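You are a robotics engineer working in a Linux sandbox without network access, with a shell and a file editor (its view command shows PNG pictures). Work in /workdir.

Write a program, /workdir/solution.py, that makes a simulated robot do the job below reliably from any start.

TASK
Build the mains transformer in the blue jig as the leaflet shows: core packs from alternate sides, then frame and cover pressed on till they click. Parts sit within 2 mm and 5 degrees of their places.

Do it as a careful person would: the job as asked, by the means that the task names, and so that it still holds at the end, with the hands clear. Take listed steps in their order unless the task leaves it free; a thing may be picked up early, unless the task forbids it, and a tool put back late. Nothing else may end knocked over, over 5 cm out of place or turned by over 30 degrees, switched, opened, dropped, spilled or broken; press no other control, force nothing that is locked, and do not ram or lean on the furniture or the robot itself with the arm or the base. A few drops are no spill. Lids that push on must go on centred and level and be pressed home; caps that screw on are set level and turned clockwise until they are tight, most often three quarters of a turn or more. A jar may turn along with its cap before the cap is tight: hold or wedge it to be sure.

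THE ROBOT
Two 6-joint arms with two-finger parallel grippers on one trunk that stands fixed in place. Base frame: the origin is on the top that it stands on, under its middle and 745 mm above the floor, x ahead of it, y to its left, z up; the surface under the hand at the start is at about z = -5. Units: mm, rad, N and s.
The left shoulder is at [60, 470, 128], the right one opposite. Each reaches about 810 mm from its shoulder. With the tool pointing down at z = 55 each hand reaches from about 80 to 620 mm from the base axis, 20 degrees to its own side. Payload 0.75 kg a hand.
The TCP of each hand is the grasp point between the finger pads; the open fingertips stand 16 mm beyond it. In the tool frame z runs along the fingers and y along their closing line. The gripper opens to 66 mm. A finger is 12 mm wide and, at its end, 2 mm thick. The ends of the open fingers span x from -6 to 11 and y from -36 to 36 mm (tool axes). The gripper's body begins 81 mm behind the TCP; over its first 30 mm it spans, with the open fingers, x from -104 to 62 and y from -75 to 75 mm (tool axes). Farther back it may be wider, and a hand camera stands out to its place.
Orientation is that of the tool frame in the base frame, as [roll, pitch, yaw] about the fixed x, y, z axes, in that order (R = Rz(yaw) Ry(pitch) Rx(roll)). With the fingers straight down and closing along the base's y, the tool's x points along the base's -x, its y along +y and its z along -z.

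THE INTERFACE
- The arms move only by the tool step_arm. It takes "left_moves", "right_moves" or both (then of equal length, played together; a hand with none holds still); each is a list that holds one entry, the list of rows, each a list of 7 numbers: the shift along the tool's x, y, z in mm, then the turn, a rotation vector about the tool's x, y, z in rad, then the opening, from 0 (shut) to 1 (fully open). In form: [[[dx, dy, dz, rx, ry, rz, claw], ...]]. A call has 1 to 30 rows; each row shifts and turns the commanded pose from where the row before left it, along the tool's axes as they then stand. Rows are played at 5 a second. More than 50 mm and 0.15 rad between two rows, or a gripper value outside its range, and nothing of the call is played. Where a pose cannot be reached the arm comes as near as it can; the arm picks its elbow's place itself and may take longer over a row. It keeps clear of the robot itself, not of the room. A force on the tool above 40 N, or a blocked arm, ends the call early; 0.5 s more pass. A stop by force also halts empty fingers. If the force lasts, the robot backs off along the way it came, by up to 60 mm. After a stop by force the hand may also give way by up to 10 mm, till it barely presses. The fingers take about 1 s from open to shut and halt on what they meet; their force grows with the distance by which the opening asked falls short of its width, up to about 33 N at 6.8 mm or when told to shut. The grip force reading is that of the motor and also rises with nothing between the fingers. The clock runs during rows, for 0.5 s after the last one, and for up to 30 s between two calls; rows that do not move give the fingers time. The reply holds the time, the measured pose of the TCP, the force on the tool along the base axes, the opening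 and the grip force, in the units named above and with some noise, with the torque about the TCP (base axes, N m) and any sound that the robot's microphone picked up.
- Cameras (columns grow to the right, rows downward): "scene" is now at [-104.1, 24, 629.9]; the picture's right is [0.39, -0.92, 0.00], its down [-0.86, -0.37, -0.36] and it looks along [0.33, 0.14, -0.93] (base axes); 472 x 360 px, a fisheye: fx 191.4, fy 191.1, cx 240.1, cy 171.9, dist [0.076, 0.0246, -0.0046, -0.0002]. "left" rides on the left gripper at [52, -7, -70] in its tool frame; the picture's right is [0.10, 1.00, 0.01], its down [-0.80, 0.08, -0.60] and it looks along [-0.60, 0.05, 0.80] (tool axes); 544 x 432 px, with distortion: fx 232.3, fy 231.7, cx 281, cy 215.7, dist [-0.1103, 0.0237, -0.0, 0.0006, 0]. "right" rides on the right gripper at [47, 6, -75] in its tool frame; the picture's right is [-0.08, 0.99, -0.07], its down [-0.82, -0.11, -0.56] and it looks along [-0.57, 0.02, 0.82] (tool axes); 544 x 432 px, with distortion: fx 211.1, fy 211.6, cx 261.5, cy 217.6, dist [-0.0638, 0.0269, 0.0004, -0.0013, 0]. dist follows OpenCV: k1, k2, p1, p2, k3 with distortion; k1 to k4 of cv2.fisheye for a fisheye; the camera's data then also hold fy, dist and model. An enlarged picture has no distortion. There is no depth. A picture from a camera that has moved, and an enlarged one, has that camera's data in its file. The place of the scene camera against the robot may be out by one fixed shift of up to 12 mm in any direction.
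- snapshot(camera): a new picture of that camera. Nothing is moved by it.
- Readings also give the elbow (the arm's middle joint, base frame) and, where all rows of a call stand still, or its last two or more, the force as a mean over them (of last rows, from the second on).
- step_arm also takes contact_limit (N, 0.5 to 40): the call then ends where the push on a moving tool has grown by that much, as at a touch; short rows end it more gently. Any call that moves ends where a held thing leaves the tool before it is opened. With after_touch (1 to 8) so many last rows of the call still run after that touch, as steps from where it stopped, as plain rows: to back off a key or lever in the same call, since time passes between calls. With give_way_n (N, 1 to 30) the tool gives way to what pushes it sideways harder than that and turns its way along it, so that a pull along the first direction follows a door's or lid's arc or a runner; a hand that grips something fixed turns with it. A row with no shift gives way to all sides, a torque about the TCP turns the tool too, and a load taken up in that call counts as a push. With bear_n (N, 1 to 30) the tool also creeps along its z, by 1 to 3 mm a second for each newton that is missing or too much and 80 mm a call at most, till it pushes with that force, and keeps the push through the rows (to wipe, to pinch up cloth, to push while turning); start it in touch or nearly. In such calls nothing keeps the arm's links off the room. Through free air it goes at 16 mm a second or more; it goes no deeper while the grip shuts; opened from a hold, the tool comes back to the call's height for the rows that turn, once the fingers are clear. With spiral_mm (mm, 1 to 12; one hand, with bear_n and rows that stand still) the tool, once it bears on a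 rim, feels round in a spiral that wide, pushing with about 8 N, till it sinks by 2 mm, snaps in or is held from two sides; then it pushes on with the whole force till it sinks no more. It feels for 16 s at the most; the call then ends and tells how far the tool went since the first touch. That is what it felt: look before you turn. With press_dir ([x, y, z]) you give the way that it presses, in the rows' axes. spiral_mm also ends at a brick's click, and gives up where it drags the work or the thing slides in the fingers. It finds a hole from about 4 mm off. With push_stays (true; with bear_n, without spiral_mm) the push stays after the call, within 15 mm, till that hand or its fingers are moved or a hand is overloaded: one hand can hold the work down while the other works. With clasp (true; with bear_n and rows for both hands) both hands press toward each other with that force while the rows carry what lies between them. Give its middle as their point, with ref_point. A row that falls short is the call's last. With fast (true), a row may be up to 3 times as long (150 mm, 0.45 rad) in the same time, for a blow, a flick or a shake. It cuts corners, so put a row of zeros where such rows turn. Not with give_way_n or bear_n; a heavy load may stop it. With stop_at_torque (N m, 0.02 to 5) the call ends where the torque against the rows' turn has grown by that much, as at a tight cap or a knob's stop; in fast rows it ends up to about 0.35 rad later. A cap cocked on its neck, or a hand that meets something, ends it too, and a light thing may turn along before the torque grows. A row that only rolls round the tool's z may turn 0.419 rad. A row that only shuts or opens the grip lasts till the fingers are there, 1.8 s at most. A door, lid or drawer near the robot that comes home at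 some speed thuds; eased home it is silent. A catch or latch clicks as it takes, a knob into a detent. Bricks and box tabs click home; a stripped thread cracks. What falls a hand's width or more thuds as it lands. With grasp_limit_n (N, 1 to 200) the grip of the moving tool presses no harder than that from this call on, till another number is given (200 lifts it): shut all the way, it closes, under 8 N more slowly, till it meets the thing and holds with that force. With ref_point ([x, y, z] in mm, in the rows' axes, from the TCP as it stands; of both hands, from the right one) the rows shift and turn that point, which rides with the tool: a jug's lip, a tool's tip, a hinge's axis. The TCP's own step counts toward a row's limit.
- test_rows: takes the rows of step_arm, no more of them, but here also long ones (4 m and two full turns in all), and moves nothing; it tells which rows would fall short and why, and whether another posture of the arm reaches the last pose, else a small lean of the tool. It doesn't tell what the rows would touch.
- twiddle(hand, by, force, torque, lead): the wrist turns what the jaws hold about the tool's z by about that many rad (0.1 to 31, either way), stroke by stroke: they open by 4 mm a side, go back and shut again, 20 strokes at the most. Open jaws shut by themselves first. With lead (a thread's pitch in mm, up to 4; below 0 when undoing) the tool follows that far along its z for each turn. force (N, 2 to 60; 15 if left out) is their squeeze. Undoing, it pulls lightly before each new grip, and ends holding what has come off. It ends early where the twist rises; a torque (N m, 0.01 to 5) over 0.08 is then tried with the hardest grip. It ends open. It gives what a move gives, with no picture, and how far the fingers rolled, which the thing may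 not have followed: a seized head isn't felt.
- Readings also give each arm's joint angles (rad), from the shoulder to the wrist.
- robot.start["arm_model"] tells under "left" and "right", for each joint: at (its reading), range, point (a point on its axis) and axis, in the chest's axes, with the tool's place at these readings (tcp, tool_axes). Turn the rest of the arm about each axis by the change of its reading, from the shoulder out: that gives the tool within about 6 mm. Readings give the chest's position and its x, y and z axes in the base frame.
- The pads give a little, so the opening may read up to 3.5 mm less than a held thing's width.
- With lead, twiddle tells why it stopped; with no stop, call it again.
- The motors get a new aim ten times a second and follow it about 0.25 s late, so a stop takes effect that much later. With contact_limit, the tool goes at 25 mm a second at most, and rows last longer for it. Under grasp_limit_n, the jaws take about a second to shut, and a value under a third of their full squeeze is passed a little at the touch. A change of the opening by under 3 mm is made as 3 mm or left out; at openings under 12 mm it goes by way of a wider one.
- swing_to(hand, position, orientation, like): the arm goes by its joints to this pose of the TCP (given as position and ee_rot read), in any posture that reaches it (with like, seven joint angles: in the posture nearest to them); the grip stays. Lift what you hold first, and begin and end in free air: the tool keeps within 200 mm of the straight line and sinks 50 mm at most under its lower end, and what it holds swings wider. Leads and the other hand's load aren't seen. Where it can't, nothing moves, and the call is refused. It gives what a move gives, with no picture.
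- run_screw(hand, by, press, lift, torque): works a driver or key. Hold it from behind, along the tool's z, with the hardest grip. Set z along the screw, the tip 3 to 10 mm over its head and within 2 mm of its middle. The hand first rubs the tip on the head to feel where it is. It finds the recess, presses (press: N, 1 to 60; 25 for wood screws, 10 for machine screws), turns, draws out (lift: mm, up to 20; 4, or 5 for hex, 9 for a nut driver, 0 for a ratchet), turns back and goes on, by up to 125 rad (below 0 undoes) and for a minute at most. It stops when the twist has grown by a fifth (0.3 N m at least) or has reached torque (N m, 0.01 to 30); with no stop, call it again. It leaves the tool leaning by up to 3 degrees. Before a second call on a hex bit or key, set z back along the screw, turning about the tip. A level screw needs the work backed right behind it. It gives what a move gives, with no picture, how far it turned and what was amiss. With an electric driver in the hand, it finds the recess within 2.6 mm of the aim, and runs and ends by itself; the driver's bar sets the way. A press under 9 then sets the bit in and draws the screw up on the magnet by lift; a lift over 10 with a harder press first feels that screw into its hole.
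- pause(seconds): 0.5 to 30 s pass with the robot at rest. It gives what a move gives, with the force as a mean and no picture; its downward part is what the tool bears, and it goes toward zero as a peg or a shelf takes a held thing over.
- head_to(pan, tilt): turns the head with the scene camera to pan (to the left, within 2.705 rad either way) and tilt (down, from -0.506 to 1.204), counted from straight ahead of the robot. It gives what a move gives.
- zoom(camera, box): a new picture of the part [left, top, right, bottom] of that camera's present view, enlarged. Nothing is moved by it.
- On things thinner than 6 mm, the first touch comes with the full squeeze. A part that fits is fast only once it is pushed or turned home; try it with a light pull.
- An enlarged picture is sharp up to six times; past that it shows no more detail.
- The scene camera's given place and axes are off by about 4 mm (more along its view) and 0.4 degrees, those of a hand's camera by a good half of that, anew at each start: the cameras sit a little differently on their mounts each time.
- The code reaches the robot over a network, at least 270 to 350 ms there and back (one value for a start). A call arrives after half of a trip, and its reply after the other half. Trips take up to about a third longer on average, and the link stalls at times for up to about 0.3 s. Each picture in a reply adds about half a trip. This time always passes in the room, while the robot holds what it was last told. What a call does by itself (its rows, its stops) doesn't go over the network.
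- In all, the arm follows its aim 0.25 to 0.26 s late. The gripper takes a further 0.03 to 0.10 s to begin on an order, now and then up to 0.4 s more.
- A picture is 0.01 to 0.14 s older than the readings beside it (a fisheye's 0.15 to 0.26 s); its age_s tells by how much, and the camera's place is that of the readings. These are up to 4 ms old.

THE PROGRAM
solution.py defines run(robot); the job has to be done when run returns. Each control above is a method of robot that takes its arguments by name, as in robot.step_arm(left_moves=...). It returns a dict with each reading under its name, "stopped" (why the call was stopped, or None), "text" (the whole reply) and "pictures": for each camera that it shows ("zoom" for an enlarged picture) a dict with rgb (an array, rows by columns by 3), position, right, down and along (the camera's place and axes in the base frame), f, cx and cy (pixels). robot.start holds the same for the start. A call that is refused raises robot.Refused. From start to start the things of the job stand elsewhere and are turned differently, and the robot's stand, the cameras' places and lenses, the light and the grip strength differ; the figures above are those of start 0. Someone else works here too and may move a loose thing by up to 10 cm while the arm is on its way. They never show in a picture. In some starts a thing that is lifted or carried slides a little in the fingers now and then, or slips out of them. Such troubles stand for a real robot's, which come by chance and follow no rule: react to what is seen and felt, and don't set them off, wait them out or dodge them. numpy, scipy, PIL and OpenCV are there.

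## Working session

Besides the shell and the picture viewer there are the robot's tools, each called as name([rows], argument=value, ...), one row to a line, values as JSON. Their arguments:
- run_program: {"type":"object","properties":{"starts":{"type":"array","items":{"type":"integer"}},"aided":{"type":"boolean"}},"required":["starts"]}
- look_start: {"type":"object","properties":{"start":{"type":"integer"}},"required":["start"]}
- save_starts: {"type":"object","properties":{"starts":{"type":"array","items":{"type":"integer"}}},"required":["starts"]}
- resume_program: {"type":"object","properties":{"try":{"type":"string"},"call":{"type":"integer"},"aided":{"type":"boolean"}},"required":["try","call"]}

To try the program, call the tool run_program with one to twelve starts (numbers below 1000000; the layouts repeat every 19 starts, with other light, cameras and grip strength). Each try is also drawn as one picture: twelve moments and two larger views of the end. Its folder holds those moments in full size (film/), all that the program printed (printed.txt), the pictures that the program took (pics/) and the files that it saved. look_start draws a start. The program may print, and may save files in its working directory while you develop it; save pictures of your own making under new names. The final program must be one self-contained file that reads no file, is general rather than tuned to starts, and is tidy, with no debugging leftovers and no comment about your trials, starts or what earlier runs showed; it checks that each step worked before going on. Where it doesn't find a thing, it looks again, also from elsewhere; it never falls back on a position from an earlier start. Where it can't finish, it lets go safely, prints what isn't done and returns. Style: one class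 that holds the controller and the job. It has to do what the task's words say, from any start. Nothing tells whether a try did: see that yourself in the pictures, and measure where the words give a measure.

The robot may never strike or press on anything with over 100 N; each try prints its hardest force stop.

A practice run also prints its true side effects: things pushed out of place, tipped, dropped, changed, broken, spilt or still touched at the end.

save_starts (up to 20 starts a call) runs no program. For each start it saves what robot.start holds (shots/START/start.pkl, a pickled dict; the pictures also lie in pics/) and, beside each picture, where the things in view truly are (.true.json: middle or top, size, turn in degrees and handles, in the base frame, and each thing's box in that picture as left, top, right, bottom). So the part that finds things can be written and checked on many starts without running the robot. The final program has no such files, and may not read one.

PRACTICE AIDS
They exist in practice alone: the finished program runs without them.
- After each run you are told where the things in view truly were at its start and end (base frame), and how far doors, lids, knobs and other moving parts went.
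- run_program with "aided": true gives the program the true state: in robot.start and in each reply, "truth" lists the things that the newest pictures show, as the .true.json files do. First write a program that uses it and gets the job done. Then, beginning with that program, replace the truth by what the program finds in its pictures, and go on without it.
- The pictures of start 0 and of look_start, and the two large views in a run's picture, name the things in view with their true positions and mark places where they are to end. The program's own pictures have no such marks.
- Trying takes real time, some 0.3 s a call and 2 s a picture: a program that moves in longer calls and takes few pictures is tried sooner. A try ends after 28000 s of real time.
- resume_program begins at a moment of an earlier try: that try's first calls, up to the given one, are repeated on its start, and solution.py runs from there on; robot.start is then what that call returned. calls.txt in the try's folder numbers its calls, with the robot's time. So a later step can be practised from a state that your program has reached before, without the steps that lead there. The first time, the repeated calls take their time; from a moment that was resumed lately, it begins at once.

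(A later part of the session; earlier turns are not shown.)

```bash
cd /workdir && cat src/c_vision.py src/d_arm.py
```

```text
# ------------------------------------------------------------------ vision

BINS = 12


def project(picture, points):
    """Pixels of points given in the camera's own frame, with its distortion."""
    x, y, z = np.moveaxis(np.asarray(points, float), -1, 0)
    k = picture.get("dist")
    if picture.get("model") == "fisheye":
        radius = np.hypot(x, y) + 1e-9
        angle = np.arctan2(radius, z)
        gain = angle * np.polyval([*k[::-1], 1], angle ** 2) / radius
    else:
        gain = 1 / np.maximum(z, 1.0)
        if k is not None:
            square = np.minimum((x * x + y * y) * gain ** 2, 4)
            gain = gain * (1 + k[0] * square + k[1] * square ** 2)
    return np.stack([picture["f"] * gain * x + picture["cx"],
                     picture.get("fy", picture["f"]) * gain * y + picture["cy"]], -1)


def camera_pose(picture):
    u, _, v = np.linalg.svd(np.array([picture[k] for k in ("right", "down", "along")]).T)
    return frame(u @ v, picture["position"])


def make_view(picture, pose):
    """A picture without distortion, and the pose of its camera."""
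    tone = np.log(picture["rgb"].astype(np.float32) + 25)
    grey = tone.mean(2, keepdims=True)
    return View(picture, pose, picture["f"], np.array(tone.shape[1::-1]),
                cv2.GaussianBlur(grey + 1.6 * (tone - grey), (0, 0), 0.8), {})


def pixels(view, points):
    return project(view.picture, apply(inv(view.pose), points))


def depth(view, points):
    return (points - view.pose[:3, 3]) @ view.pose[:3, 2]


def density(view, body):
    """Pixels to a mm at the body."""
    return view.f / max(depth(view, middle(body)), 40)


def inside(view, uv, border=3):
    return ((uv > border) & (uv < view.size - 1 - border)).all(-1)


def colours(view, points):
    uv = pixels(view, points)
    uv = np.round(uv[inside(view, uv, 0)]).astype(int)
    return view.picture["rgb"][uv[:, 1], uv[:, 0]].astype(float)


def across(view, points, tangents):
    """Pixels, unit normals in the picture, and pixels to a mm along each edge."""
    uv = pixels(view, points)
    along = pixels(view, points + 0.1 * tangents) - uv
    length = norms(along) + 1e-9
    return uv, along[:, ::-1] * [-1, 1] / length[:, None], 10 * length


def outline(view, body, others=(), clip=True, apart=0.0):
    """Points and tangents of the body's edges that the camera can see past the others.

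    Creases that run within apart (pixels) of a contour are left out.
    """
    eye = view.pose[:3, 3]
    points, tangents, keep = edges(body, eye)
    sight = (points - eye) / norms(points - eye)[:, None]
    keep &= (depth(view, points) > 15) & (inside(view, pixels(view, points)) | (not clip))
    keep &= np.abs((sight * tangents).sum(1)) < 0.97
    for other, grow in [(body, -0.05)] + [(b, b.shape.halo) for b in others]:
        keep[keep] = ~hides(other, eye, points[keep], grow)
    points, tangents, sight = points[keep], tangents[keep], sight[keep]
    if not (apart and len(points)):
        return points, tangents
    crease = hides(body, eye, points + 0.8 * sight, -0.02)
    uv, normals, stretch = across(view, points, tangents)
    to = uv[~crease] - uv[crease][:, None]
    normal = normals[crease][:, None]
    beside = ((np.abs((normals[~crease] * normal).sum(2)) > 0.95)
              & (np.abs((to * normal).sum(2)) < apart)
              & (np.abs((to[..., ::-1] * normal) @ [1, -1]) < 1.5 * stretch[crease, None] + 1))
    crease[crease] = beside.any(1)
    return points[~crease], tangents[~crease]


def crossings(view, uv, normals, stretch, reach):
    """Offsets (pixels) and strengths (0 to 1) of the picture's edges along each normal."""
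    steps = np.arange(-reach - 2, reach + 3, dtype=np.float32)
    along = normals[:, ::-1] * [1, -1] * np.clip(0.45 * stretch, 0.8, 3.5)[:, None]
    profile = 0
    for tap in range(-2, 3):
        grid = (uv + tap * along)[:, None] + steps[:, None] * normals[:, None]
        profile = profile + cv2.remap(view.tone, grid.astype(np.float32), None,
                                      cv2.INTER_LINEAR, borderMode=cv2.BORDER_REPLICATE)
    slope = norms(profile[:, 2:] - profile[:, :-2]) / 10
    base = cv2.morphologyEx(slope, cv2.MORPH_OPEN, np.ones((1, 9), np.uint8))[:, 1:-1]
    before, here, after = slope[:, :-2], slope[:, 1:-1], slope[:, 2:]
    peak = (here > before) & (here >= after)
    rise = (here - 0.7 * base) ** 2
    offsets = peak * 0.5 * (after - before) / (np.abs(2 * here - before - after) + 1e-9)
    return steps[2:-2] + offsets, peak * rise / (rise + 0.012 ** 2)


def edge_maps(view, shrink):
    """For each direction, how strongly an edge of it passes each coarse pixel."""
    if shrink not in view.maps:
        tone = cv2.GaussianBlur(view.tone, (0, 0), 1.0 if shrink > 2 else 0.6)
        gx, gy = cv2.Sobel(tone, cv2.CV_32F, 1, 0) / 8, cv2.Sobel(tone, cv2.CV_32F, 0, 1) / 8
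        xx, yy, xy = (gx * gx).sum(2), (gy * gy).sum(2), (gx * gy).sum(2)
        slope, angle = np.sqrt(xx + yy), 0.5 * np.arctan2(2 * xy, xx - yy)
        rows, cols = np.indices(slope.shape, np.float32)
        near, far = [[cv2.remap(slope, cols + d * np.cos(angle), rows + d * np.sin(angle),
                                cv2.INTER_LINEAR, borderMode=cv2.BORDER_REPLICATE)
                      for d in both(step)] for step in (1.6, 4.0)]
        rise = np.maximum(slope - np.minimum(*far), 0) ** 2
        strength = (slope >= np.maximum(*near)) * rise / (rise + 0.008 ** 2)
        width, height = view.size // shrink
        maps = []
        for way in np.arange(BINS, dtype=np.float32) * np.float32(np.pi / BINS):
            thin = strength * np.exp(9 * (np.cos(2 * (angle - way)) - 1))
            thick = cv2.dilate(thin, np.ones((shrink | 1, shrink | 1), np.uint8))
            small = cv2.resize(thick[:height * shrink, :width * shrink], (width, height),
                               interpolation=cv2.INTER_AREA)
            maps.append(cv2.GaussianBlur(small, (0, 0), 0.7))
        view.maps[shrink] = np.array(maps)
    return view.maps[shrink]


def orange_flattened(view):
    """The view with nothing but the outlines of orange things."""
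    warmth = np.clip(view.tone[..., :1] - view.tone[..., 2:], 0.3, 0.9)
    return view._replace(tone=warmth.repeat(3, 2), maps=view.maps.setdefault("orange", {}))


def sweep(view, guesses, others, reach, keep=3, cell=1.0, apart=3.0, least=0.0):
    """Slides each guess across the picture by up to reach (mm); gives the best bodies."""
    view = orange_flattened(view) if guesses[0].shape is COVER else view
    fine = density(view, guesses[0])
    shrink = int(np.clip(round(fine * cell), 1, 8))
    span = int(np.ceil(reach * fine / shrink))
    maps = np.pad(edge_maps(view, shrink), ((0, 0), (2 * span, 2 * span), (2 * span, 2 * span)))
    found = []
    for body in guesses:
        points, tangents = outline(view, body, others, clip=False)
        if len(points) < 8:
            continue
        pick = slice(None, None, max(1, len(points) // 120))
        uv, normals, _ = across(view, points[pick], tangents[pick])
        ways = np.round(np.arctan2(normals[:, 1], normals[:, 0]) * BINS / np.pi).astype(int) % BINS
        total = np.zeros((2 * span + 1, 2 * span + 1), np.float32)
        for (col, row), way in zip(np.floor((uv + 0.5) / shrink).astype(int) + span, ways):
            if 0 <= col < maps.shape[2] - 2 * span and 0 <= row < maps.shape[1] - 2 * span:
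                total += maps[way, row:row + 2 * span + 1, col:col + 2 * span + 1]
        stride = view.pose[:3, :2] * shrink * depth(view, points).mean() / view.f
        for _ in range(2):
            row, col = np.unravel_index(total.argmax(), total.shape)
            found.append((total[row, col] / len(uv),
                          moved(body, frame(at=stride @ [col - span, row - span]))))
            total[max(row - 2, 0):row + 3, max(col - 2, 0):col + 3] = 0
    best = []
    for score, body in sorted(found, key=lambda item: -item[0]):
        if len(best) == keep or score < least:
            break
        if all(np.abs(corners(body) - corners(b)).max() > apart for b in best):
            best.append(body)
    return best


def spread(place, height, tilt, yaw, scale=1e-5):
    """The covariance of a pose (three shifts, three turns) and of its scale."""
    return np.diag(np.square([place, place, height, tilt, tilt, yaw, scale]))


def fit(view, body, others, doubt, prior=None, reach=2.0):
    """Fits a body to the edges in a view; doubt is the covariance of the prior pose."""
    prior = body if prior is None else placed(body, prior)
    stiffness = np.linalg.inv(doubt)
    for wide, narrow in ((reach, reach / 2), (reach / 2, reach / 5), (reach / 5, 0)):
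        points, tangents = outline(view, body, others, apart=2.5 + 1.5 * wide * density(view, body))
        if len(points) < 8:
            return Fit(body, 0.0, stiffness)
        uv, normals, stretch = across(view, points, tangents)
        local = apply(inv(view.pose), points)
        fine = view.f / local[:, 2]
        slant = -(normals * local[:, :2]).sum(1) / local[:, 2]
        pull = (np.c_[normals, slant] * fine[:, None]) @ view.pose[:3, :3].T
        lever = points - body.pose[:3, 3]
        rates = np.c_[pull, np.cross(lever, pull), (lever * pull).sum(1)]
        offsets, strengths = crossings(view, uv, normals, stretch,
                                       int(np.clip(2.2 * wide * np.median(fine), 6, 60)))
        share = np.clip(stretch / fine, 0.2, 1)
        strayed = np.r_[gap(prior.pose, body.pose), np.log(body.scale / prior.scale)]
        step = np.zeros(7)
        for blur in np.linspace(wide, narrow, 8):
            sigma = np.hypot(0.7, (0.6 * blur + 0.12) * fine)
            miss = offsets - (rates @ step)[:, None]
            likely = strengths * np.exp(-0.5 * (miss / sigma[:, None]) ** 2)
            mass = likely.sum(1)
            weight = share * mass / (mass + 0.25) / sigma ** 2
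            information = (rates.T * weight) @ rates
            drive = rates.T @ (weight * (likely * miss).sum(1) / (mass + 1e-9))
            step += np.linalg.solve(information + stiffness, drive - stiffness @ (strayed + step))
        body = Body(body.shape, nudged(body.pose, step), body.scale * np.exp(step[6]))
    return Fit(body, np.average(likely.max(1), weights=share), information)
# --------------------------------------------------------------- kinematics

UPPER_ARM, FOREARM, HAND = np.array([59.55, 0, 300.0]), 300.0, 199.8
JOINT_LOW = np.array([-3.0, -1.78, 0.42, -3.0, 0.05, -3.0])
JOINT_HIGH = np.array([3.0, 1.2, 3.06, 3.0, 2.16, 3.0])
PARKED = np.array([0, -0.3, 1.6, 0, 1.84, 0])
STIFFNESS = np.array([60, 140, 170, 50, 80, 15]) * 1e3
SCATTER = np.array([1.7, 2.7, 3.5, 1.5, 2.5, 2.5]) * 1e-3
BREAKAWAY = np.array([1.5, 1, 1, 3.5, 2.5, 4]) * 1e-3
DOWN = turn(y=np.pi)

# Spheres (link, x, y, z, radius) that cover the arm; link 6 is the tool.
SPHERES = np.array(
    [(1, 0, 0, z, 48) for z in (100, 160, 220, 280)]
    + [(2, 0, 0, z, 45) for z in (0, 60, 120, 180, 240, 300)]
    + [(6, -88, 0, -118, 29), (6, -55, 0, -125, 20), (6, 52, 0, -78, 17), (6, 30, 0, -92, 17)]
    + [(6, -5, 0, z, 38) for z in (-120, -160)]
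    + [(6, 0, y, -95, 22) for y in (-53, -28, 0, 28, 53)]
    + [(6, x, y, -65, 14) for x in both(11) for y in both(46)])


def links(shoulder, q):
    """Poses of the six links, each at its joint, and of the tool."""
    steps = (flat(*shoulder, q[0]), turn(y=q[1]), frame(at=UPPER_ARM) @ turn(y=q[2]),
             turn(z=q[3]), shift(z=FOREARM) @ turn(y=q[4]), turn(z=q[5]), shift(z=HAND))
    return np.array(list(itertools.accumulate(steps, np.matmul)))


def forward(shoulder, q):
    return links(shoulder, q)[-1]


def jacobian(shoulder, q, point=None):
    """How a point that rides with the tool shifts and turns with each joint."""
    poses = links(shoulder, q)
    axes = poses[range(6), :3, (2, 1, 1, 2, 1, 2)]
    point = poses[6, :3, 3] if point is None else point
    return np.c_[np.cross(axes, point - poses[:6, :3, 3]), axes].T


def inverse(shoulder, tool):
    """Joint angles with the elbow up; the arm is stretched where it is too short."""
    x, y, z = tool[:3, 3] - HAND * tool[:3, 2] - shoulder
    upper, far = norm(UPPER_ARM), norm((x, y, z))
    cosine = np.clip((far ** 2 - upper ** 2 - FOREARM ** 2) / (2 * upper * FOREARM), -1, 1)
    bend, kink = np.arccos(cosine), np.arctan2(UPPER_ARM[0], UPPER_ARM[2])
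    lift = np.arctan2(FOREARM * np.sin(bend), upper + FOREARM * cosine)
    q = [np.arctan2(y, x), np.arctan2(np.hypot(x, y), z) - lift - kink, bend + kink]
    w = (turn(z=q[0]) @ turn(y=q[1] + q[2]))[:3, :3].T @ tool[:3, :3]
    return np.array(q + [np.arctan2(w[1, 2], w[0, 2]), np.arccos(np.clip(w[2, 2], -1, 1)),
                         np.arctan2(w[2, 1], -w[2, 0])])


def droop(q):
    """How far the arm's own weight pulls the joints off their command."""
    fore = FOREARM * np.sin(q[1] + q[2])
    whole = fore + UPPER_ARM @ (np.cos(q[1]), 0, np.sin(q[1]))
    return np.array([0, 0.062 * whole - 9, 0.024 * fore, 0, 0, 0]) * 1e-3


def drag(q):
    """How far friction holds the moving joints behind their command."""
    return np.array([5.5, 4.2, 4, 1.5, 2, 5]) * 1e-3 + 0.45 * droop(q)


def tips_at(spot, pitch):
    """The tool pose that has the fingers' ends on a spot, closing along its y."""
    return spot @ shift(z=3.5 * abs(np.sin(pitch))) @ DOWN @ turn(y=pitch) @ frame(at=-TIP)


def leeway(path, opening):
    """How far the fingers keep from the zone about the arm's foot that the robot guards."""
    backs = finger_backs(opening)
    return clearance(GUARDED, [apply(forward((0, 0, 0), q), backs) for q in path]).min()


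def within_range(q, margin=0.0):
    return bool(((q > JOINT_LOW + margin) & (q < JOINT_HIGH - margin)).all())
```

```bash
cd /workdir && cat src/e_search.py src/f_motion.py
```

```text
# ------------------------------------------------------------------ search

UPRIGHT, LYING, LEANING = range(3)
FACES = [frame(), turn(x=np.pi / 2), turn(y=np.pi / 2), turn(x=np.pi),
         turn(x=-np.pi / 2), turn(y=-np.pi / 2)]


def table_plan(picture, xs, ys, height):
    """The points of a level grid, and the logarithm of the picture's colour at each."""
    grid = block(xs, ys, [height])
    uv = project(picture, apply(inv(camera_pose(picture)), grid)).reshape(len(xs), -1, 2)
    rgb = cv2.remap(picture["rgb"], uv.astype(np.float32), None, cv2.INTER_LINEAR)
    return grid, np.log(rgb + 12.0)


def blue_slabs(picture, white, height, count=4):
    """Poses of the blue patches that come nearest to the jig in size."""
    line = np.arange(-700, 700, 5.0)
    grid, tone = table_plan(picture, line, line, height)
    red, green, blue = np.moveaxis(tone - white, 2, 0)
    blue = np.clip(np.minimum(blue - red, 2.5 * (blue - green)) * 6 - 0.9, 0, 1).astype(np.float32)
    blue[hides(POLE, picture["position"], grid).reshape(blue.shape)] = 0
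    around, yaws = block(*[np.arange(-26, 27) * 5] * 2, [0]), np.arange(0, 180, 4) * DEG
    scores = []
    for yaw in yaws:
        out = (np.abs(apply(turn(z=-yaw), around)[:, :2]) - JIG.high[:2]).max(1).reshape(53, 53)
        inner, outer = out < 0, (out > 0) & (out < 25)
        scores.append(cv2.filter2D(blue, -1, inner / inner.sum() - outer / outer.sum()).ravel())
    best, which, slabs = np.max(scores, 0), np.argmax(scores, 0), []
    for _ in range(count):
        k = best.argmax()
        slabs.append(flat(*grid[k], yaws[which[k]]))
        best[norms(grid - grid[k]) < 100] = -1
    return slabs


def match_leaflet(picture, table, towards):
    """How well the leaflet's print matches where it does best, facing a point, and its body."""
    spots = block(np.linspace(-208, 208, 27), np.linspace(6, 308, 21), [0])
    ink = np.zeros(len(spots))
    for x0, x1, y0, y1, dark in ((20, 175, 10, 80, 1), (78, 118, 22, 68, 0.4),
                                 (-178, -50, 15, 52, 1), (-210, -120, 217, 248, 1),
                                 (-212, 105, 286, 308, 0.4), (-105, 205, 200, 223, 0.4),
                                 (-208, 100, 103, 128, 0.4), (-135, -100, 52, 85, 0.6)):
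        ink[((spots > (x0, y0, -1)) & (spots < (x1, y1, 1))).all(1)] = dark
    spots, back = apply(BOARD, spots), inv(camera_pose(picture)) @ shift(z=table)
    grey = -np.sqrt(picture["rgb"][..., :2].mean(2, dtype=np.float32))

    def match(places, yaw, scale, blurred, pick):
        local = (apply(back @ turn(z=yaw), spots[pick] * scale)
                 + (places @ back[:3, :2].T)[:, None])
        seen = cv2.remap(blurred, project(picture, local).astype(np.float32), None,
                         cv2.INTER_LINEAR)
        seen, want = seen - seen.mean(1, keepdims=True), ink[pick] - ink[pick].mean()
        scores = seen @ want / (norm(want) * np.sqrt((seen ** 2 + 0.5).sum(1)))
        return scores.max(), *places[scores.argmax()], yaw, scale

    places = block(np.arange(-500, 700, 20), np.arange(-700, 700, 20), [0])[:, :2]
    facing = np.asarray(towards[:2]) - places
    coarse, fine = (cv2.GaussianBlur(grey, (0, 0), blur) for blur in (2.5, 1.2))
    found = []
    for yaw in np.arange(0, 360, 6) * DEG:
        faces = facing @ (np.sin(yaw), -np.cos(yaw)) > 0.3 * norms(facing)
        found.append(match(places[faces], yaw, 1.0, coarse, slice(None, None, 4)))
    found = sorted(found)[-6:]
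    for step in (6, 4, 2):
        near = block(*[np.arange(-3, 4) * step] * 2, [0])[:, :2]
        found = [max(match(near + (x, y), yaw + k * step * DEG / 3, scale + m * step / 150,
                           fine, slice(None)) for k in range(-2, 3) for m in (-1, 0, 1))
                 for _, x, y, yaw, scale in found]
    score, x, y, yaw, scale = max(found)
    return score, Body(LEAFLET, flat(x, y, table, yaw), scale)


def hues(rgb, white):
    """For each hue that the parts have, which of the colours are of it."""
    tone = np.log(rgb + 12) - white
    warm, red, light = tone[:, 0] - tone[:, 2], tone[:, 0] - tone[:, 1], tone.mean(1)
    neutral = (np.abs(warm) < 0.3) & (np.abs(red) < 0.2)
    return {"wood": warm > 0.3,
            "yellow": (warm > 0.3) & (red < 0.4 * warm),
            "orange": (warm > 0.5) & (red > 0.3 * warm),
            "pale": (np.abs(warm - 0.2) < 0.4) & (np.abs(red) < 0.25) & (light > -0.7),
            "grey": neutral & (light > -1.7),
            "shaded": neutral & (light > -1.9),
            "dark": neutral & (light < -0.3)}


def hue_share(view, body, others, white):
    """The share of the body's plainly visible patches that have their hue."""
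    sway = both(0.1 * depth(view, middle(body)))
    eyes = [(body, eye) for eye in apply(view.pose, block(sway, sway, [0]))]
    for hue, points in body.shape.patches.items():
        points = apply(body.pose, points * body.scale)
        for other, eye in eyes + [(other, view.pose[:3, 3]) for other in others]:
            points = points[~hides(other, eye, points, -0.3)]
        rgb = colours(view, points)
        if len(rgb) > 2:
            light = np.log(rgb + 12).mean(1)
            even = (np.abs(light - np.median(light)) < 0.2) | (hue not in ("grey", "shaded"))
            return np.mean(hues(rgb, white)[hue] & even)
    return 0.0


def ends_swapped(view, body, others):
    """Whether a coil or a cover shows its other end than it should; None if no end shows.

    The foot of a coil is wrapped in yellow tape, and that of a cover is hollow.
    """
    eye, height = view.pose[:3, 3], body.shape.high[2]
    sight = apply(inv(body.pose), eye) / body.scale
    on_top = sight[2] > height / 2
    z = height if on_top else 0
    inner, rim = (apply(body.pose, block(both(x), (-8, -4, 0, 4, 8), [z]) * body.scale)
                  for x in (3, body.shape.high[0] - 1.8))
    for other in others:
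        inner, rim = (points[~hides(other, eye, points, 1)] for points in (inner, rim))
    inner, rim = (np.log(colours(view, points) + 12) for points in (inner, rim))
    if (sight[2] - z) * (1 if on_top else -1) < 0.3 * norm(sight) or min(len(inner), len(rim)) < 4:
        return None
    if body.shape is COIL:
        return (np.median(inner[:, 0] - inner[:, 2]) > 0.6) == on_top
    return (np.median(inner.mean(1)) < np.median(rim.mean(1)) - 0.1) == on_top


def on_rest(view, pack, white):
    """Whether the wood of a rest shows right beside a pack."""
    xs, ys, _ = np.linspace(pack.shape.low - 6, pack.shape.high + 6, 16).T
    return hues(colours(view, apply(pack.pose, block(xs, ys, [0]))), white)["wood"].sum() > 5


def likeness(view, body, others):
    """How much the picture shows this body's edges, of every direction."""
    points, tangents = outline(view, body, others, apart=2.5)
    if len(points) < 25:
        return 0.0
    offsets, strengths = crossings(view, *across(view, points, tangents), 6)
    width = np.hypot(0.9, 0.3 * density(view, body))
    hits = (strengths * np.exp(-0.5 * (offsets / width) ** 2)).max(1)
    along = np.abs(tangents @ body.pose[:3, :3]) > 0.9
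    level = [hits[along[:, k]].mean() for k in range(3)
             if abs(body.pose[2, k]) < 0.7 and along[:, k].sum() > 3]
    return (hits.mean() + min(level, default=0)) / 2


def grounded(view, body, height):
    """The body, slid along the line of sight until its lowest point is at this height."""
    sight = middle(body) - view.pose[:3, 3]
    return moved(body, frame(at=sight * (height - corners(body)[:, 2].min()) / sight[2]))


def search(view, guesses, reach, others, white, rocking=False):
    """Looks for a body in one of these poses, shifted by up to reach; gives (likeness, body).

    A rocking body may lean otherwise than guessed, and lie higher or lower.
    """
    height = corners(guesses[0])[:, 2].min()
    rocks = block(*[(-0.12, 0, 0.12) if rocking else [0]] * 2, np.arange(-2, 3) * 2.5 * DEG)
    doubt = spread(10, 8 if rocking else 2, 0.1 if rocking else 0.005, 0.1,
                   0.03 if is_rest(guesses[0].shape) else 1e-5)
    rivals = 7 if rocking or guesses[0].shape is I_PACK else 3
    for rough in sweep(view, guesses, (), reach, rivals, 1.7, 8, 0.18):
        nearby = [grounded(view, rocked(rough, rock), height + more)
                  for rock in rocks for more in ((-3, 5, 13) if rocking else [0])]
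        for guess in sweep(view, nearby, others, 5, 1, 0.8):
            seen = fit(view, guess, others, doubt, reach=max(1.5, 2 / density(view, guess))).body
            shown = len(outline(view, seen, others)[0]) / (
                len(outline(view, seen, clip=False)[0]) + 1)
            colour = 0.3 + 0.7 * hue_share(view, seen, others, white)
            yield (likeness(view, seen, others) * colour * min(1, 0.3 + shown),
                   seen if rocking else grounded(view, levelled(seen), height))


def table_colour(rgb):
    """The logarithm of the table's colour in a picture that shows much of it."""
    rgb = rgb[::4, ::4].reshape(-1, 3).astype(float)
    order = np.argsort(rgb.min(1))
    return np.log(np.median(rgb[order[len(order) * 6 // 10:len(order) * 9 // 10]], 0) + 12)


def attitudes(shape, disorder):
    """The ways in which a shape may be turned.

    By rising disorder: upright, level on any face that looks different, leaning on something.
    """
    faces = FACES[:4 if disorder > UPRIGHT and not (is_pack(shape) or is_rest(shape)) else 1]
    tilts = [frame()]
    if disorder == LEANING and shape is I_PACK:
        tilts += [turn(x=angle) for angle in (0.25, 0.5, 0.75, 1.0)]
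    elif disorder == LEANING:
        tilts += [turn(angle * np.cos(way), angle * np.sin(way))
                  for angle in (0.3, 0.55, 0.8)[:3 if shape is E_PACK else 2]
                  for way in np.arange(0, 360, 45) * DEG]
    poses = [tilt @ face for tilt in tilts for face in faces]
    return [turn(z=yaw * DEG) @ pose for pose in poses for yaw in np.arange(
        0, 180 if shape is not E_PACK and abs(pose[2, 2]) > 0.99 else 360, 7.5)]
# -------------------------------------------------------------- controller

# What the filter estimates.  For each arm: six joint offsets, four terms of sag, a fixed and
# a wandering error of the tool.  Then the things' scale, the jig and the part in view.
ARM_DOUBT = np.r_[[0.03] * 6, [0.006] * 4, [0.8] * 3, [0.005] * 3, [0.35] * 3, [0.002] * 3]
SCALE_SLOT, JIG_SLOTS, PART_SLOTS = 44, np.arange(45, 51), np.arange(51, 57)
FULL_OPENING = 66.0

# The leaflet's steps: each part and its place on the jig, whose x runs from left to right.
STEPS = [Body(COIL, shift(z=-POCKET)),
         *[Body(shape, turn(z=np.pi * (k + side)) @ shift(x, 0, k * LAYER))
           for k in range(4) for shape, side, x in ((E_PACK, 0, -4.5), (I_PACK, 1, -18))],
         Body(FRAME, frame()), Body(COVER, shift(z=41.5))]

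# From where each part goes home, and how far from there it arrives, in its own frame.
ENTRY = {"coil": (0, 0, POCKET + 3), "E pack": (-30, 0, 2.5), "I pack": (-4.5, 0, 2.5),
         "frame": (0, 0, 35), "cover": (0, 0, 10)}
ARRIVAL = {"coil": (0, 0, 14), "E pack": (-10, 0, 14), "I pack": (-10, 0, 14),
           "frame": (0, 0, 30), "cover": (0, 0, 16)}

# How the fingers take each upright part: (yaw, cost) of the hand, and (x, z, cost) of their tips.
GRIPS = {"coil": ([(90, 0), (-90, 0), (0, 0.5), (180, 0.5)], [(0, 41, 0)]),
         "E pack": ([(0, 0), (180, 2)], [(-1.5, 2, 0), (-10, 2, 0.5), (7, 2, 0.5)]),
         "I pack": ([(0, 0), (180, 2)], [(-2.5, 2, 0)]),
         "frame": ([(90, 0), (-90, 0)], [(0, 26, 0)]),
         "cover": ([(0, 0), (180, 0), (90, 0), (-90, 0)], [(0, 5, 0)])}
WIDTHS = {"coil": (26.2, 33.4), "E pack": (36, 54), "I pack": (9, 54), "frame": (52.6, 54),
          "cover": (29.3, 33.3)}
OFF_CENTRE = {"coil": (5, 11), "E pack": (11, 22.5), "I pack": (0, 18), "frame": (0, 18),
              "cover": (8, 9)}
WEIGHTS = {"coil": 0.6, "E pack": 0.9, "I pack": 0.3, "frame": 0.5, "cover": 0.1}
PITCHES = (0, -0.2, 0.2, -0.38, 0.38)
CLICKING = ("frame", "cover")
HOVER, MOST_LEAN = 60, 1.05
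TOLERANCE = (2, 2, 2, 5 * DEG, 5 * DEG, 5 * DEG)
TURN_SLACK = (0.015, 0.015, 0.012)


class TransformerBuilder:
    """Moves the arms, keeps track of the things, and does the leaflet's steps."""

    def __init__(self, robot):
        self.robot, self.reading = robot, dict(robot.start)
        self.arms = []
        for k, hand in enumerate(HANDS):
            self.arm = SimpleNamespace(
                hand=hand, claw=1.0, errors=np.zeros(22), slots=np.arange(22) + 22 * k,
                shoulder=np.add(robot.start["arm_model"][hand]["point"][1],
                                robot.start["chest position"]),
                lens=robot.start["pictures"][hand], mount_fix=frame(), calibrated=False,
                bias=np.zeros(6), refused=[], adrift=True)
            self.arm.command = self.arm.looked_from = self.read()
            self.arm.mount = inv(self.read()) @ camera_pose(self.arm.lens)
            self.arms.append(self.arm)
        self.doubt = np.diag(np.r_[ARM_DOUBT, ARM_DOUBT, 0.015, [10, 10, 7, 0, 0, 0.02] * 2] ** 2)
        self.fixtures = [POLE] + [Body(STAND, frame(at=arm.shoulder)) for arm in self.arms]
        self.jig, self.scale = None, 1.0
        self.scene = self.scene_jig = self.view = None
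        self.scene_fix, self.first_seen = frame(), {}
        self.loose, self.free_spots, self.phantoms, self.scouted = [], [], [], []
        self.built, self.checked = [], 0
        self.held = self.grip = self.way_out = self.lost = None
        self.chances = 0
        self.clicked = self.unsure = self.troubled = False

    # ---- where the tool is

    def read(self):
        """The tool's pose by the motors."""
        angles = self.reading[self.arm.hand + "_ee_rot"]
        return frame(Rotation.from_euler("xyz", angles).as_matrix(),
                     self.reading[self.arm.hand + "_position"])

    def opening(self):
        return self.reading[self.arm.hand + "_opening"]

    def joints(self):
        return inverse(self.arm.shoulder, self.read())

    def sag(self, q):
        """The joints' errors for each of the ten terms that model them."""
        return np.c_[np.eye(6), np.diag(jacobian(self.arm.shoulder, q)[2] / 300)[:, 1:5]]

    def true_links(self, q):
        errors = self.arm.errors
        poses = links(self.arm.shoulder, q + self.sag(q) @ errors[:10])
        poses[6] = poses[6] @ nudged(frame(), errors[10:16] + errors[16:])
        return poses

    def tool(self):
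        """The tool's true pose, as far as the cameras have shown it."""
        return self.true_links(self.joints())[6]

    def joints_for(self, tool):
        """What the joints read when the tool truly is at this pose."""
        errors = self.arm.errors
        q = inverse(self.arm.shoulder, tool @ inv(nudged(frame(), errors[10:16] + errors[16:])))
        return q - self.sag(q - errors[:6]) @ errors[:10]

    # ---- moving

    def note(self, reply):
        self.reading.update(reply)
        heard = reply["text"].partition("heard:")[2].partition("\n")[0]
        self.clicked |= "snap" in heard or "click" in heard
        return reply

    def rows(self, path):
        """The rows that lead the command through these joint angles, and where it ends."""
        pose, rows = self.arm.command, []
        for q in path:
            goal = forward(self.arm.shoulder, q)
            way = gap(pose, goal)
            for left in range(int(max(norm(way[:3]) / 45, norm(way[3:]) / 0.14)) + 1, 0, -1):
                step = inv(pose) @ between(pose, goal, 1 / left)
                step = np.r_[step[:3, 3].round(1), (rotvec(step) / DEG).round(2) * DEG]
                rows.append([*step.tolist(), self.arm.claw])
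                pose = pose @ nudged(frame(), step)
        return rows, pose

    def send(self, rows, **options):
        """Plays rows.  A stop or a row that falls short is a mishap."""
        for first in range(0, len(rows), 30):
            moves = {self.arm.hand + "_moves": [rows[first:first + 30]]}
            reply = self.note(self.robot.step_arm(**moves, **options))
            short = "out of reach" in reply["text"]
            if short:
                self.arm.refused.append(inverse(self.arm.shoulder, self.arm.command))
            if short or reply["stopped"]:
                self.arm.command, self.arm.adrift = self.read(), True
                raise RuntimeError(reply["stopped"] or "a pose was out of reach")

    def play(self, path, force=(0, 0, 0)):
        """Leads the joints along a path while the fingertips push with a force (N)."""
        q = path[-1]
        rates = jacobian(self.arm.shoulder, q, apply(forward(self.arm.shoulder, q), TIP))[:3]
        weight = WEIGHTS[self.held.shape.name] * self.scale ** 3 if self.held else 0
        lean = self.arm.bias + np.add(force, (0, 0, weight)) @ rates / STIFFNESS
        rows, self.arm.command = self.rows([q + lean - droop(q) for q in path])
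        self.send(rows)

    def reset_command(self):
        """Rows shift the commanded pose, which is only known for sure after a swing."""
        hand = self.arm.hand
        self.note(self.robot.swing_to(
            hand=hand, position=self.reading[hand + "_position"],
            orientation=self.reading[hand + "_ee_rot"], like=self.reading[hand + "_joint angles"]))
        self.arm.command, self.arm.bias, self.arm.adrift = self.read(), np.zeros(6), False

    def steady(self):
        """Lets the arm come to rest, so that the readings hold for the next picture."""
        self.note(self.robot.pause(seconds=0.5))

    def set_claw(self, opening):
        self.arm.claw = float(np.clip(opening / FULL_OPENING, 0, 1))
        self.send([[0.0] * 6 + [self.arm.claw]] * 2)

    def glide(self, goal, pace=3.0, force=(0, 0, 0)):
        """Moves the tool straight; each joint's command leads by what its friction takes."""
        start = self.tool()
        way = gap(start, goal)
        count = int(max(norm(way[:3]), 150 * norm(way[3:])) / pace) + 3
        shares = 1 - np.linspace(1, 0, count + 1) ** 1.4
        path = np.array([self.joints_for(between(start, goal, share)) for share in shares])
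        pull = np.clip(np.diff(path, axis=0) / np.diff(shares)[:, None] / 0.002, -1, 1)
        first = path[0] + 0.7 * drag(path[0]) * pull[0]
        self.play([first, *(path[1:] + drag(path[-1]) * pull)], force)
        DBG.move(self, 'glide', path[-1], path[0], force)  # dbg

    def business_end(self):
        """The point that has to be placed, in the tool's frame."""
        return self.held.pose[:3, 3] if self.held else TIP

    def miss(self, goal):
        """The shift and the turn that would bring the business end to where the goal has it."""
        end = frame(at=self.business_end())
        return gap(self.tool() @ end, goal @ end)

    def trim(self, goal, aside, height, force=None):
        """Mends a small miss with the few joints that serve best; the others stay stuck.

        A dying shake takes those joints through their friction.  With a force, the
        tool bears on something; without, what is left of the miss tunes the commands.
        """
        q, slack = self.joints(), np.array([aside, aside, height, *TURN_SLACK])
        rates = jacobian(self.arm.shoulder, q, apply(self.read(), self.business_end()))
        rates, miss = rates / slack[:, None], self.miss(goal) / slack

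        def step_of(free):
            return np.linalg.lstsq(rates * free, miss, rcond=None)[0]

        def expected(free):
            return norm(np.c_[rates @ step_of(free) - miss, 0.4 * rates * SCATTER * free])

        choices = np.array(list(itertools.product((0, 1), repeat=6)))[1:]
        free = min(choices if force is None else choices[choices[:, 1] == 1], key=expected)
        target, shake = q + step_of(free), (drag(q) + BREAKAWAY) * free
        self.play([target + shake * (1.3 - 0.13 * k) * (-1) ** k for k in range(8)] + [target],
                  (0, 0, 0) if force is None else force)
        DBG.move(self, 'trim', target, q, force)  # dbg
        if force is None:
            self.arm.bias += 0.3 * free * np.clip(target - self.joints(), -0.01, 0.01)

    def settle(self, goal, aside, height, force=None, tries=8):
        """Trims until the business end is within a slack (mm) of where the goal has it."""
        if norm(self.miss(goal)[:3]) > 4 and force is None:
            self.glide(goal)
        for _ in range(tries):
            miss = np.abs(self.miss(goal))
            if norm(miss[:2]) < aside and (miss[2:] < (height, *TURN_SLACK)).all():
                break
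            self.trim(goal, aside, height, force)
        DBG.say('settle', _, self.miss(goal) * DBG.U, force)  # dbg

    def rise(self, by):
        self.glide(shift(z=by) @ self.tool(), 5.0)

    # ---- finding a way

    def table(self):
        return self.jig.pose[2, 3] - DECK * self.scale if self.jig else 0.0

    def assembly(self):
        return [Body(b.shape, self.jig.pose @ b.pose, self.scale) for b in self.built]

    def things(self):
        return [self.jig, *self.assembly(), *self.loose] if self.jig else []

    def room(self, path, working=False):
        """The room that the arm has at each of these joint angles.

        The fingertips of a working hand don't count.  The robot keeps its arm off the
        pole by the readings, so these count there, too.
        """
        ends = finger_backs(58, (15, 28, 42, 56)) if working else finger_backs(self.opening())
        if self.held and not working:
            box = np.linspace(self.held.shape.low, self.held.shape.high, 4) * self.scale
            ends = np.r_[ends, apply(self.held.pose, block(*box.T))]
        spheres = np.r_[SPHERES, np.c_[np.full(len(ends), 6), ends, np.zeros(len(ends))]]
        poses = np.array([(self.true_links(q), links(self.arm.shoulder, q)) for q in path])
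        on = poses[:, :, spheres[:, 0].astype(int)].swapaxes(0, 1)
        true, read = np.einsum("kpsij,sj->kpsi", on[..., :3, :3], spheres[:, 1:4]) + on[..., :3, 3]
        least = np.minimum(true[..., 2] - self.table(), clearance(POLE, read))
        for body in self.fixtures:
            own = (spheres[:, 0] == 1) * (body.shape is STAND)
            least = np.minimum(least, clearance(body, true) + 1000 * own)
        for body in self.things():
            least = np.minimum(least, clearance(body, true) + 1000 * working * (spheres[:, 4] == 0))
        return (least - spheres[:, 4]).min(1)

    def room_at(self, tool):
        """The room that the arm has for work at a tool pose; none if it can't be there."""
        q = self.joints_for(tool)
        if within_range(q, 0.1) and all(np.abs(q - bad).max() > 0.05 for bad in self.arm.refused):
            return self.room([q], working=True)[0]
        return 0.0

    def route(self, goal):
        """Joint angles at the corners of a free way to the goal, as low and short as may be."""
        start = self.joints()
        ends, rooms = [self.true_links(q)[6] for q in (start, goal)], self.room([start, goal])
        spare = min(4, leeway([start, goal], self.opening())) - 1

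        def via(pose, height, radius):
            out = pose[:2, 3] - self.arm.shoulder[:2]
            place = self.arm.shoulder[:2] + out * np.clip(norm(out), 170, radius) / norm(out)
            return self.joints_for(frame(pose[:3, :3], (*place, max(height, pose[2, 3]))))

        def free(path, caution):
            places = np.array([self.true_links(q)[6, :3, 3] for q in path])
            needed = [min(room, 0.7 * room) - 1.5 + norms((places - end[:3, 3]) * caution)
                      for room, end in zip(rooms, ends)]
            return ((self.room(path) > np.minimum(np.minimum(*needed), 15)).all()
                    and leeway(path, self.opening()) > spare)

        low, top = sorted(pose[2, 3] for pose in ends)
        detours = sorted(itertools.product((low, top, top + 30, top + 70, top + 130, 330, 380),
                                           (900, 480, 400, 320, 240, 170)),
                         key=lambda detour: detour[0] - 0.3 * min(detour[1], 550))
        for aside, (height, radius) in itertools.product((0.5, 0.08), detours):
            for lift in (height, min(height, top + 30), low):
                way = [start, via(ends[0], lift, 900), via(ends[0], height, radius),
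                       via(ends[1], height, radius), via(ends[1], lift, 900), goal]
                if (all(within_range(q) or norm(q - start) < 1e-3 for q in way)
                        and free(self.along(way, 15), (aside, aside, 0.08))):
                    return way
        self.arm.refused.append(goal)
        raise RuntimeError("there is no free way for the arm")

    def along(self, way, stride):
        """Joint angles along a way, about a stride (mm) apart."""
        path = []
        for a, b in zip(way, way[1:]):
            speed = np.max([np.abs(jacobian(self.arm.shoulder, q) @ (b - a)) for q in (a, b)], 0)
            count = int(np.ceil(max(norm(speed[:3]), 200 * norm(speed[3:])) / stride - 0.02))
            path += [a + (b - a) * (k + 1) / count for k in range(count)]
        return path or [way[-1]]

    def travel(self, goal):
        """Goes through free air to a tool pose, or to joint angles."""
        goal = self.joints_for(goal) if goal.ndim == 2 else goal
        self.play(self.along(self.route(goal), 20 if self.held else 27) + [goal])

    def use(self, arm):
        """Makes this arm the working one; the other gets out of its way."""
        if arm is not self.arm:
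            self.park()
            self.arm = arm

    def park(self):
        if np.abs(self.joints() - PARKED).max() > 0.1:
            self.travel(PARKED)
```

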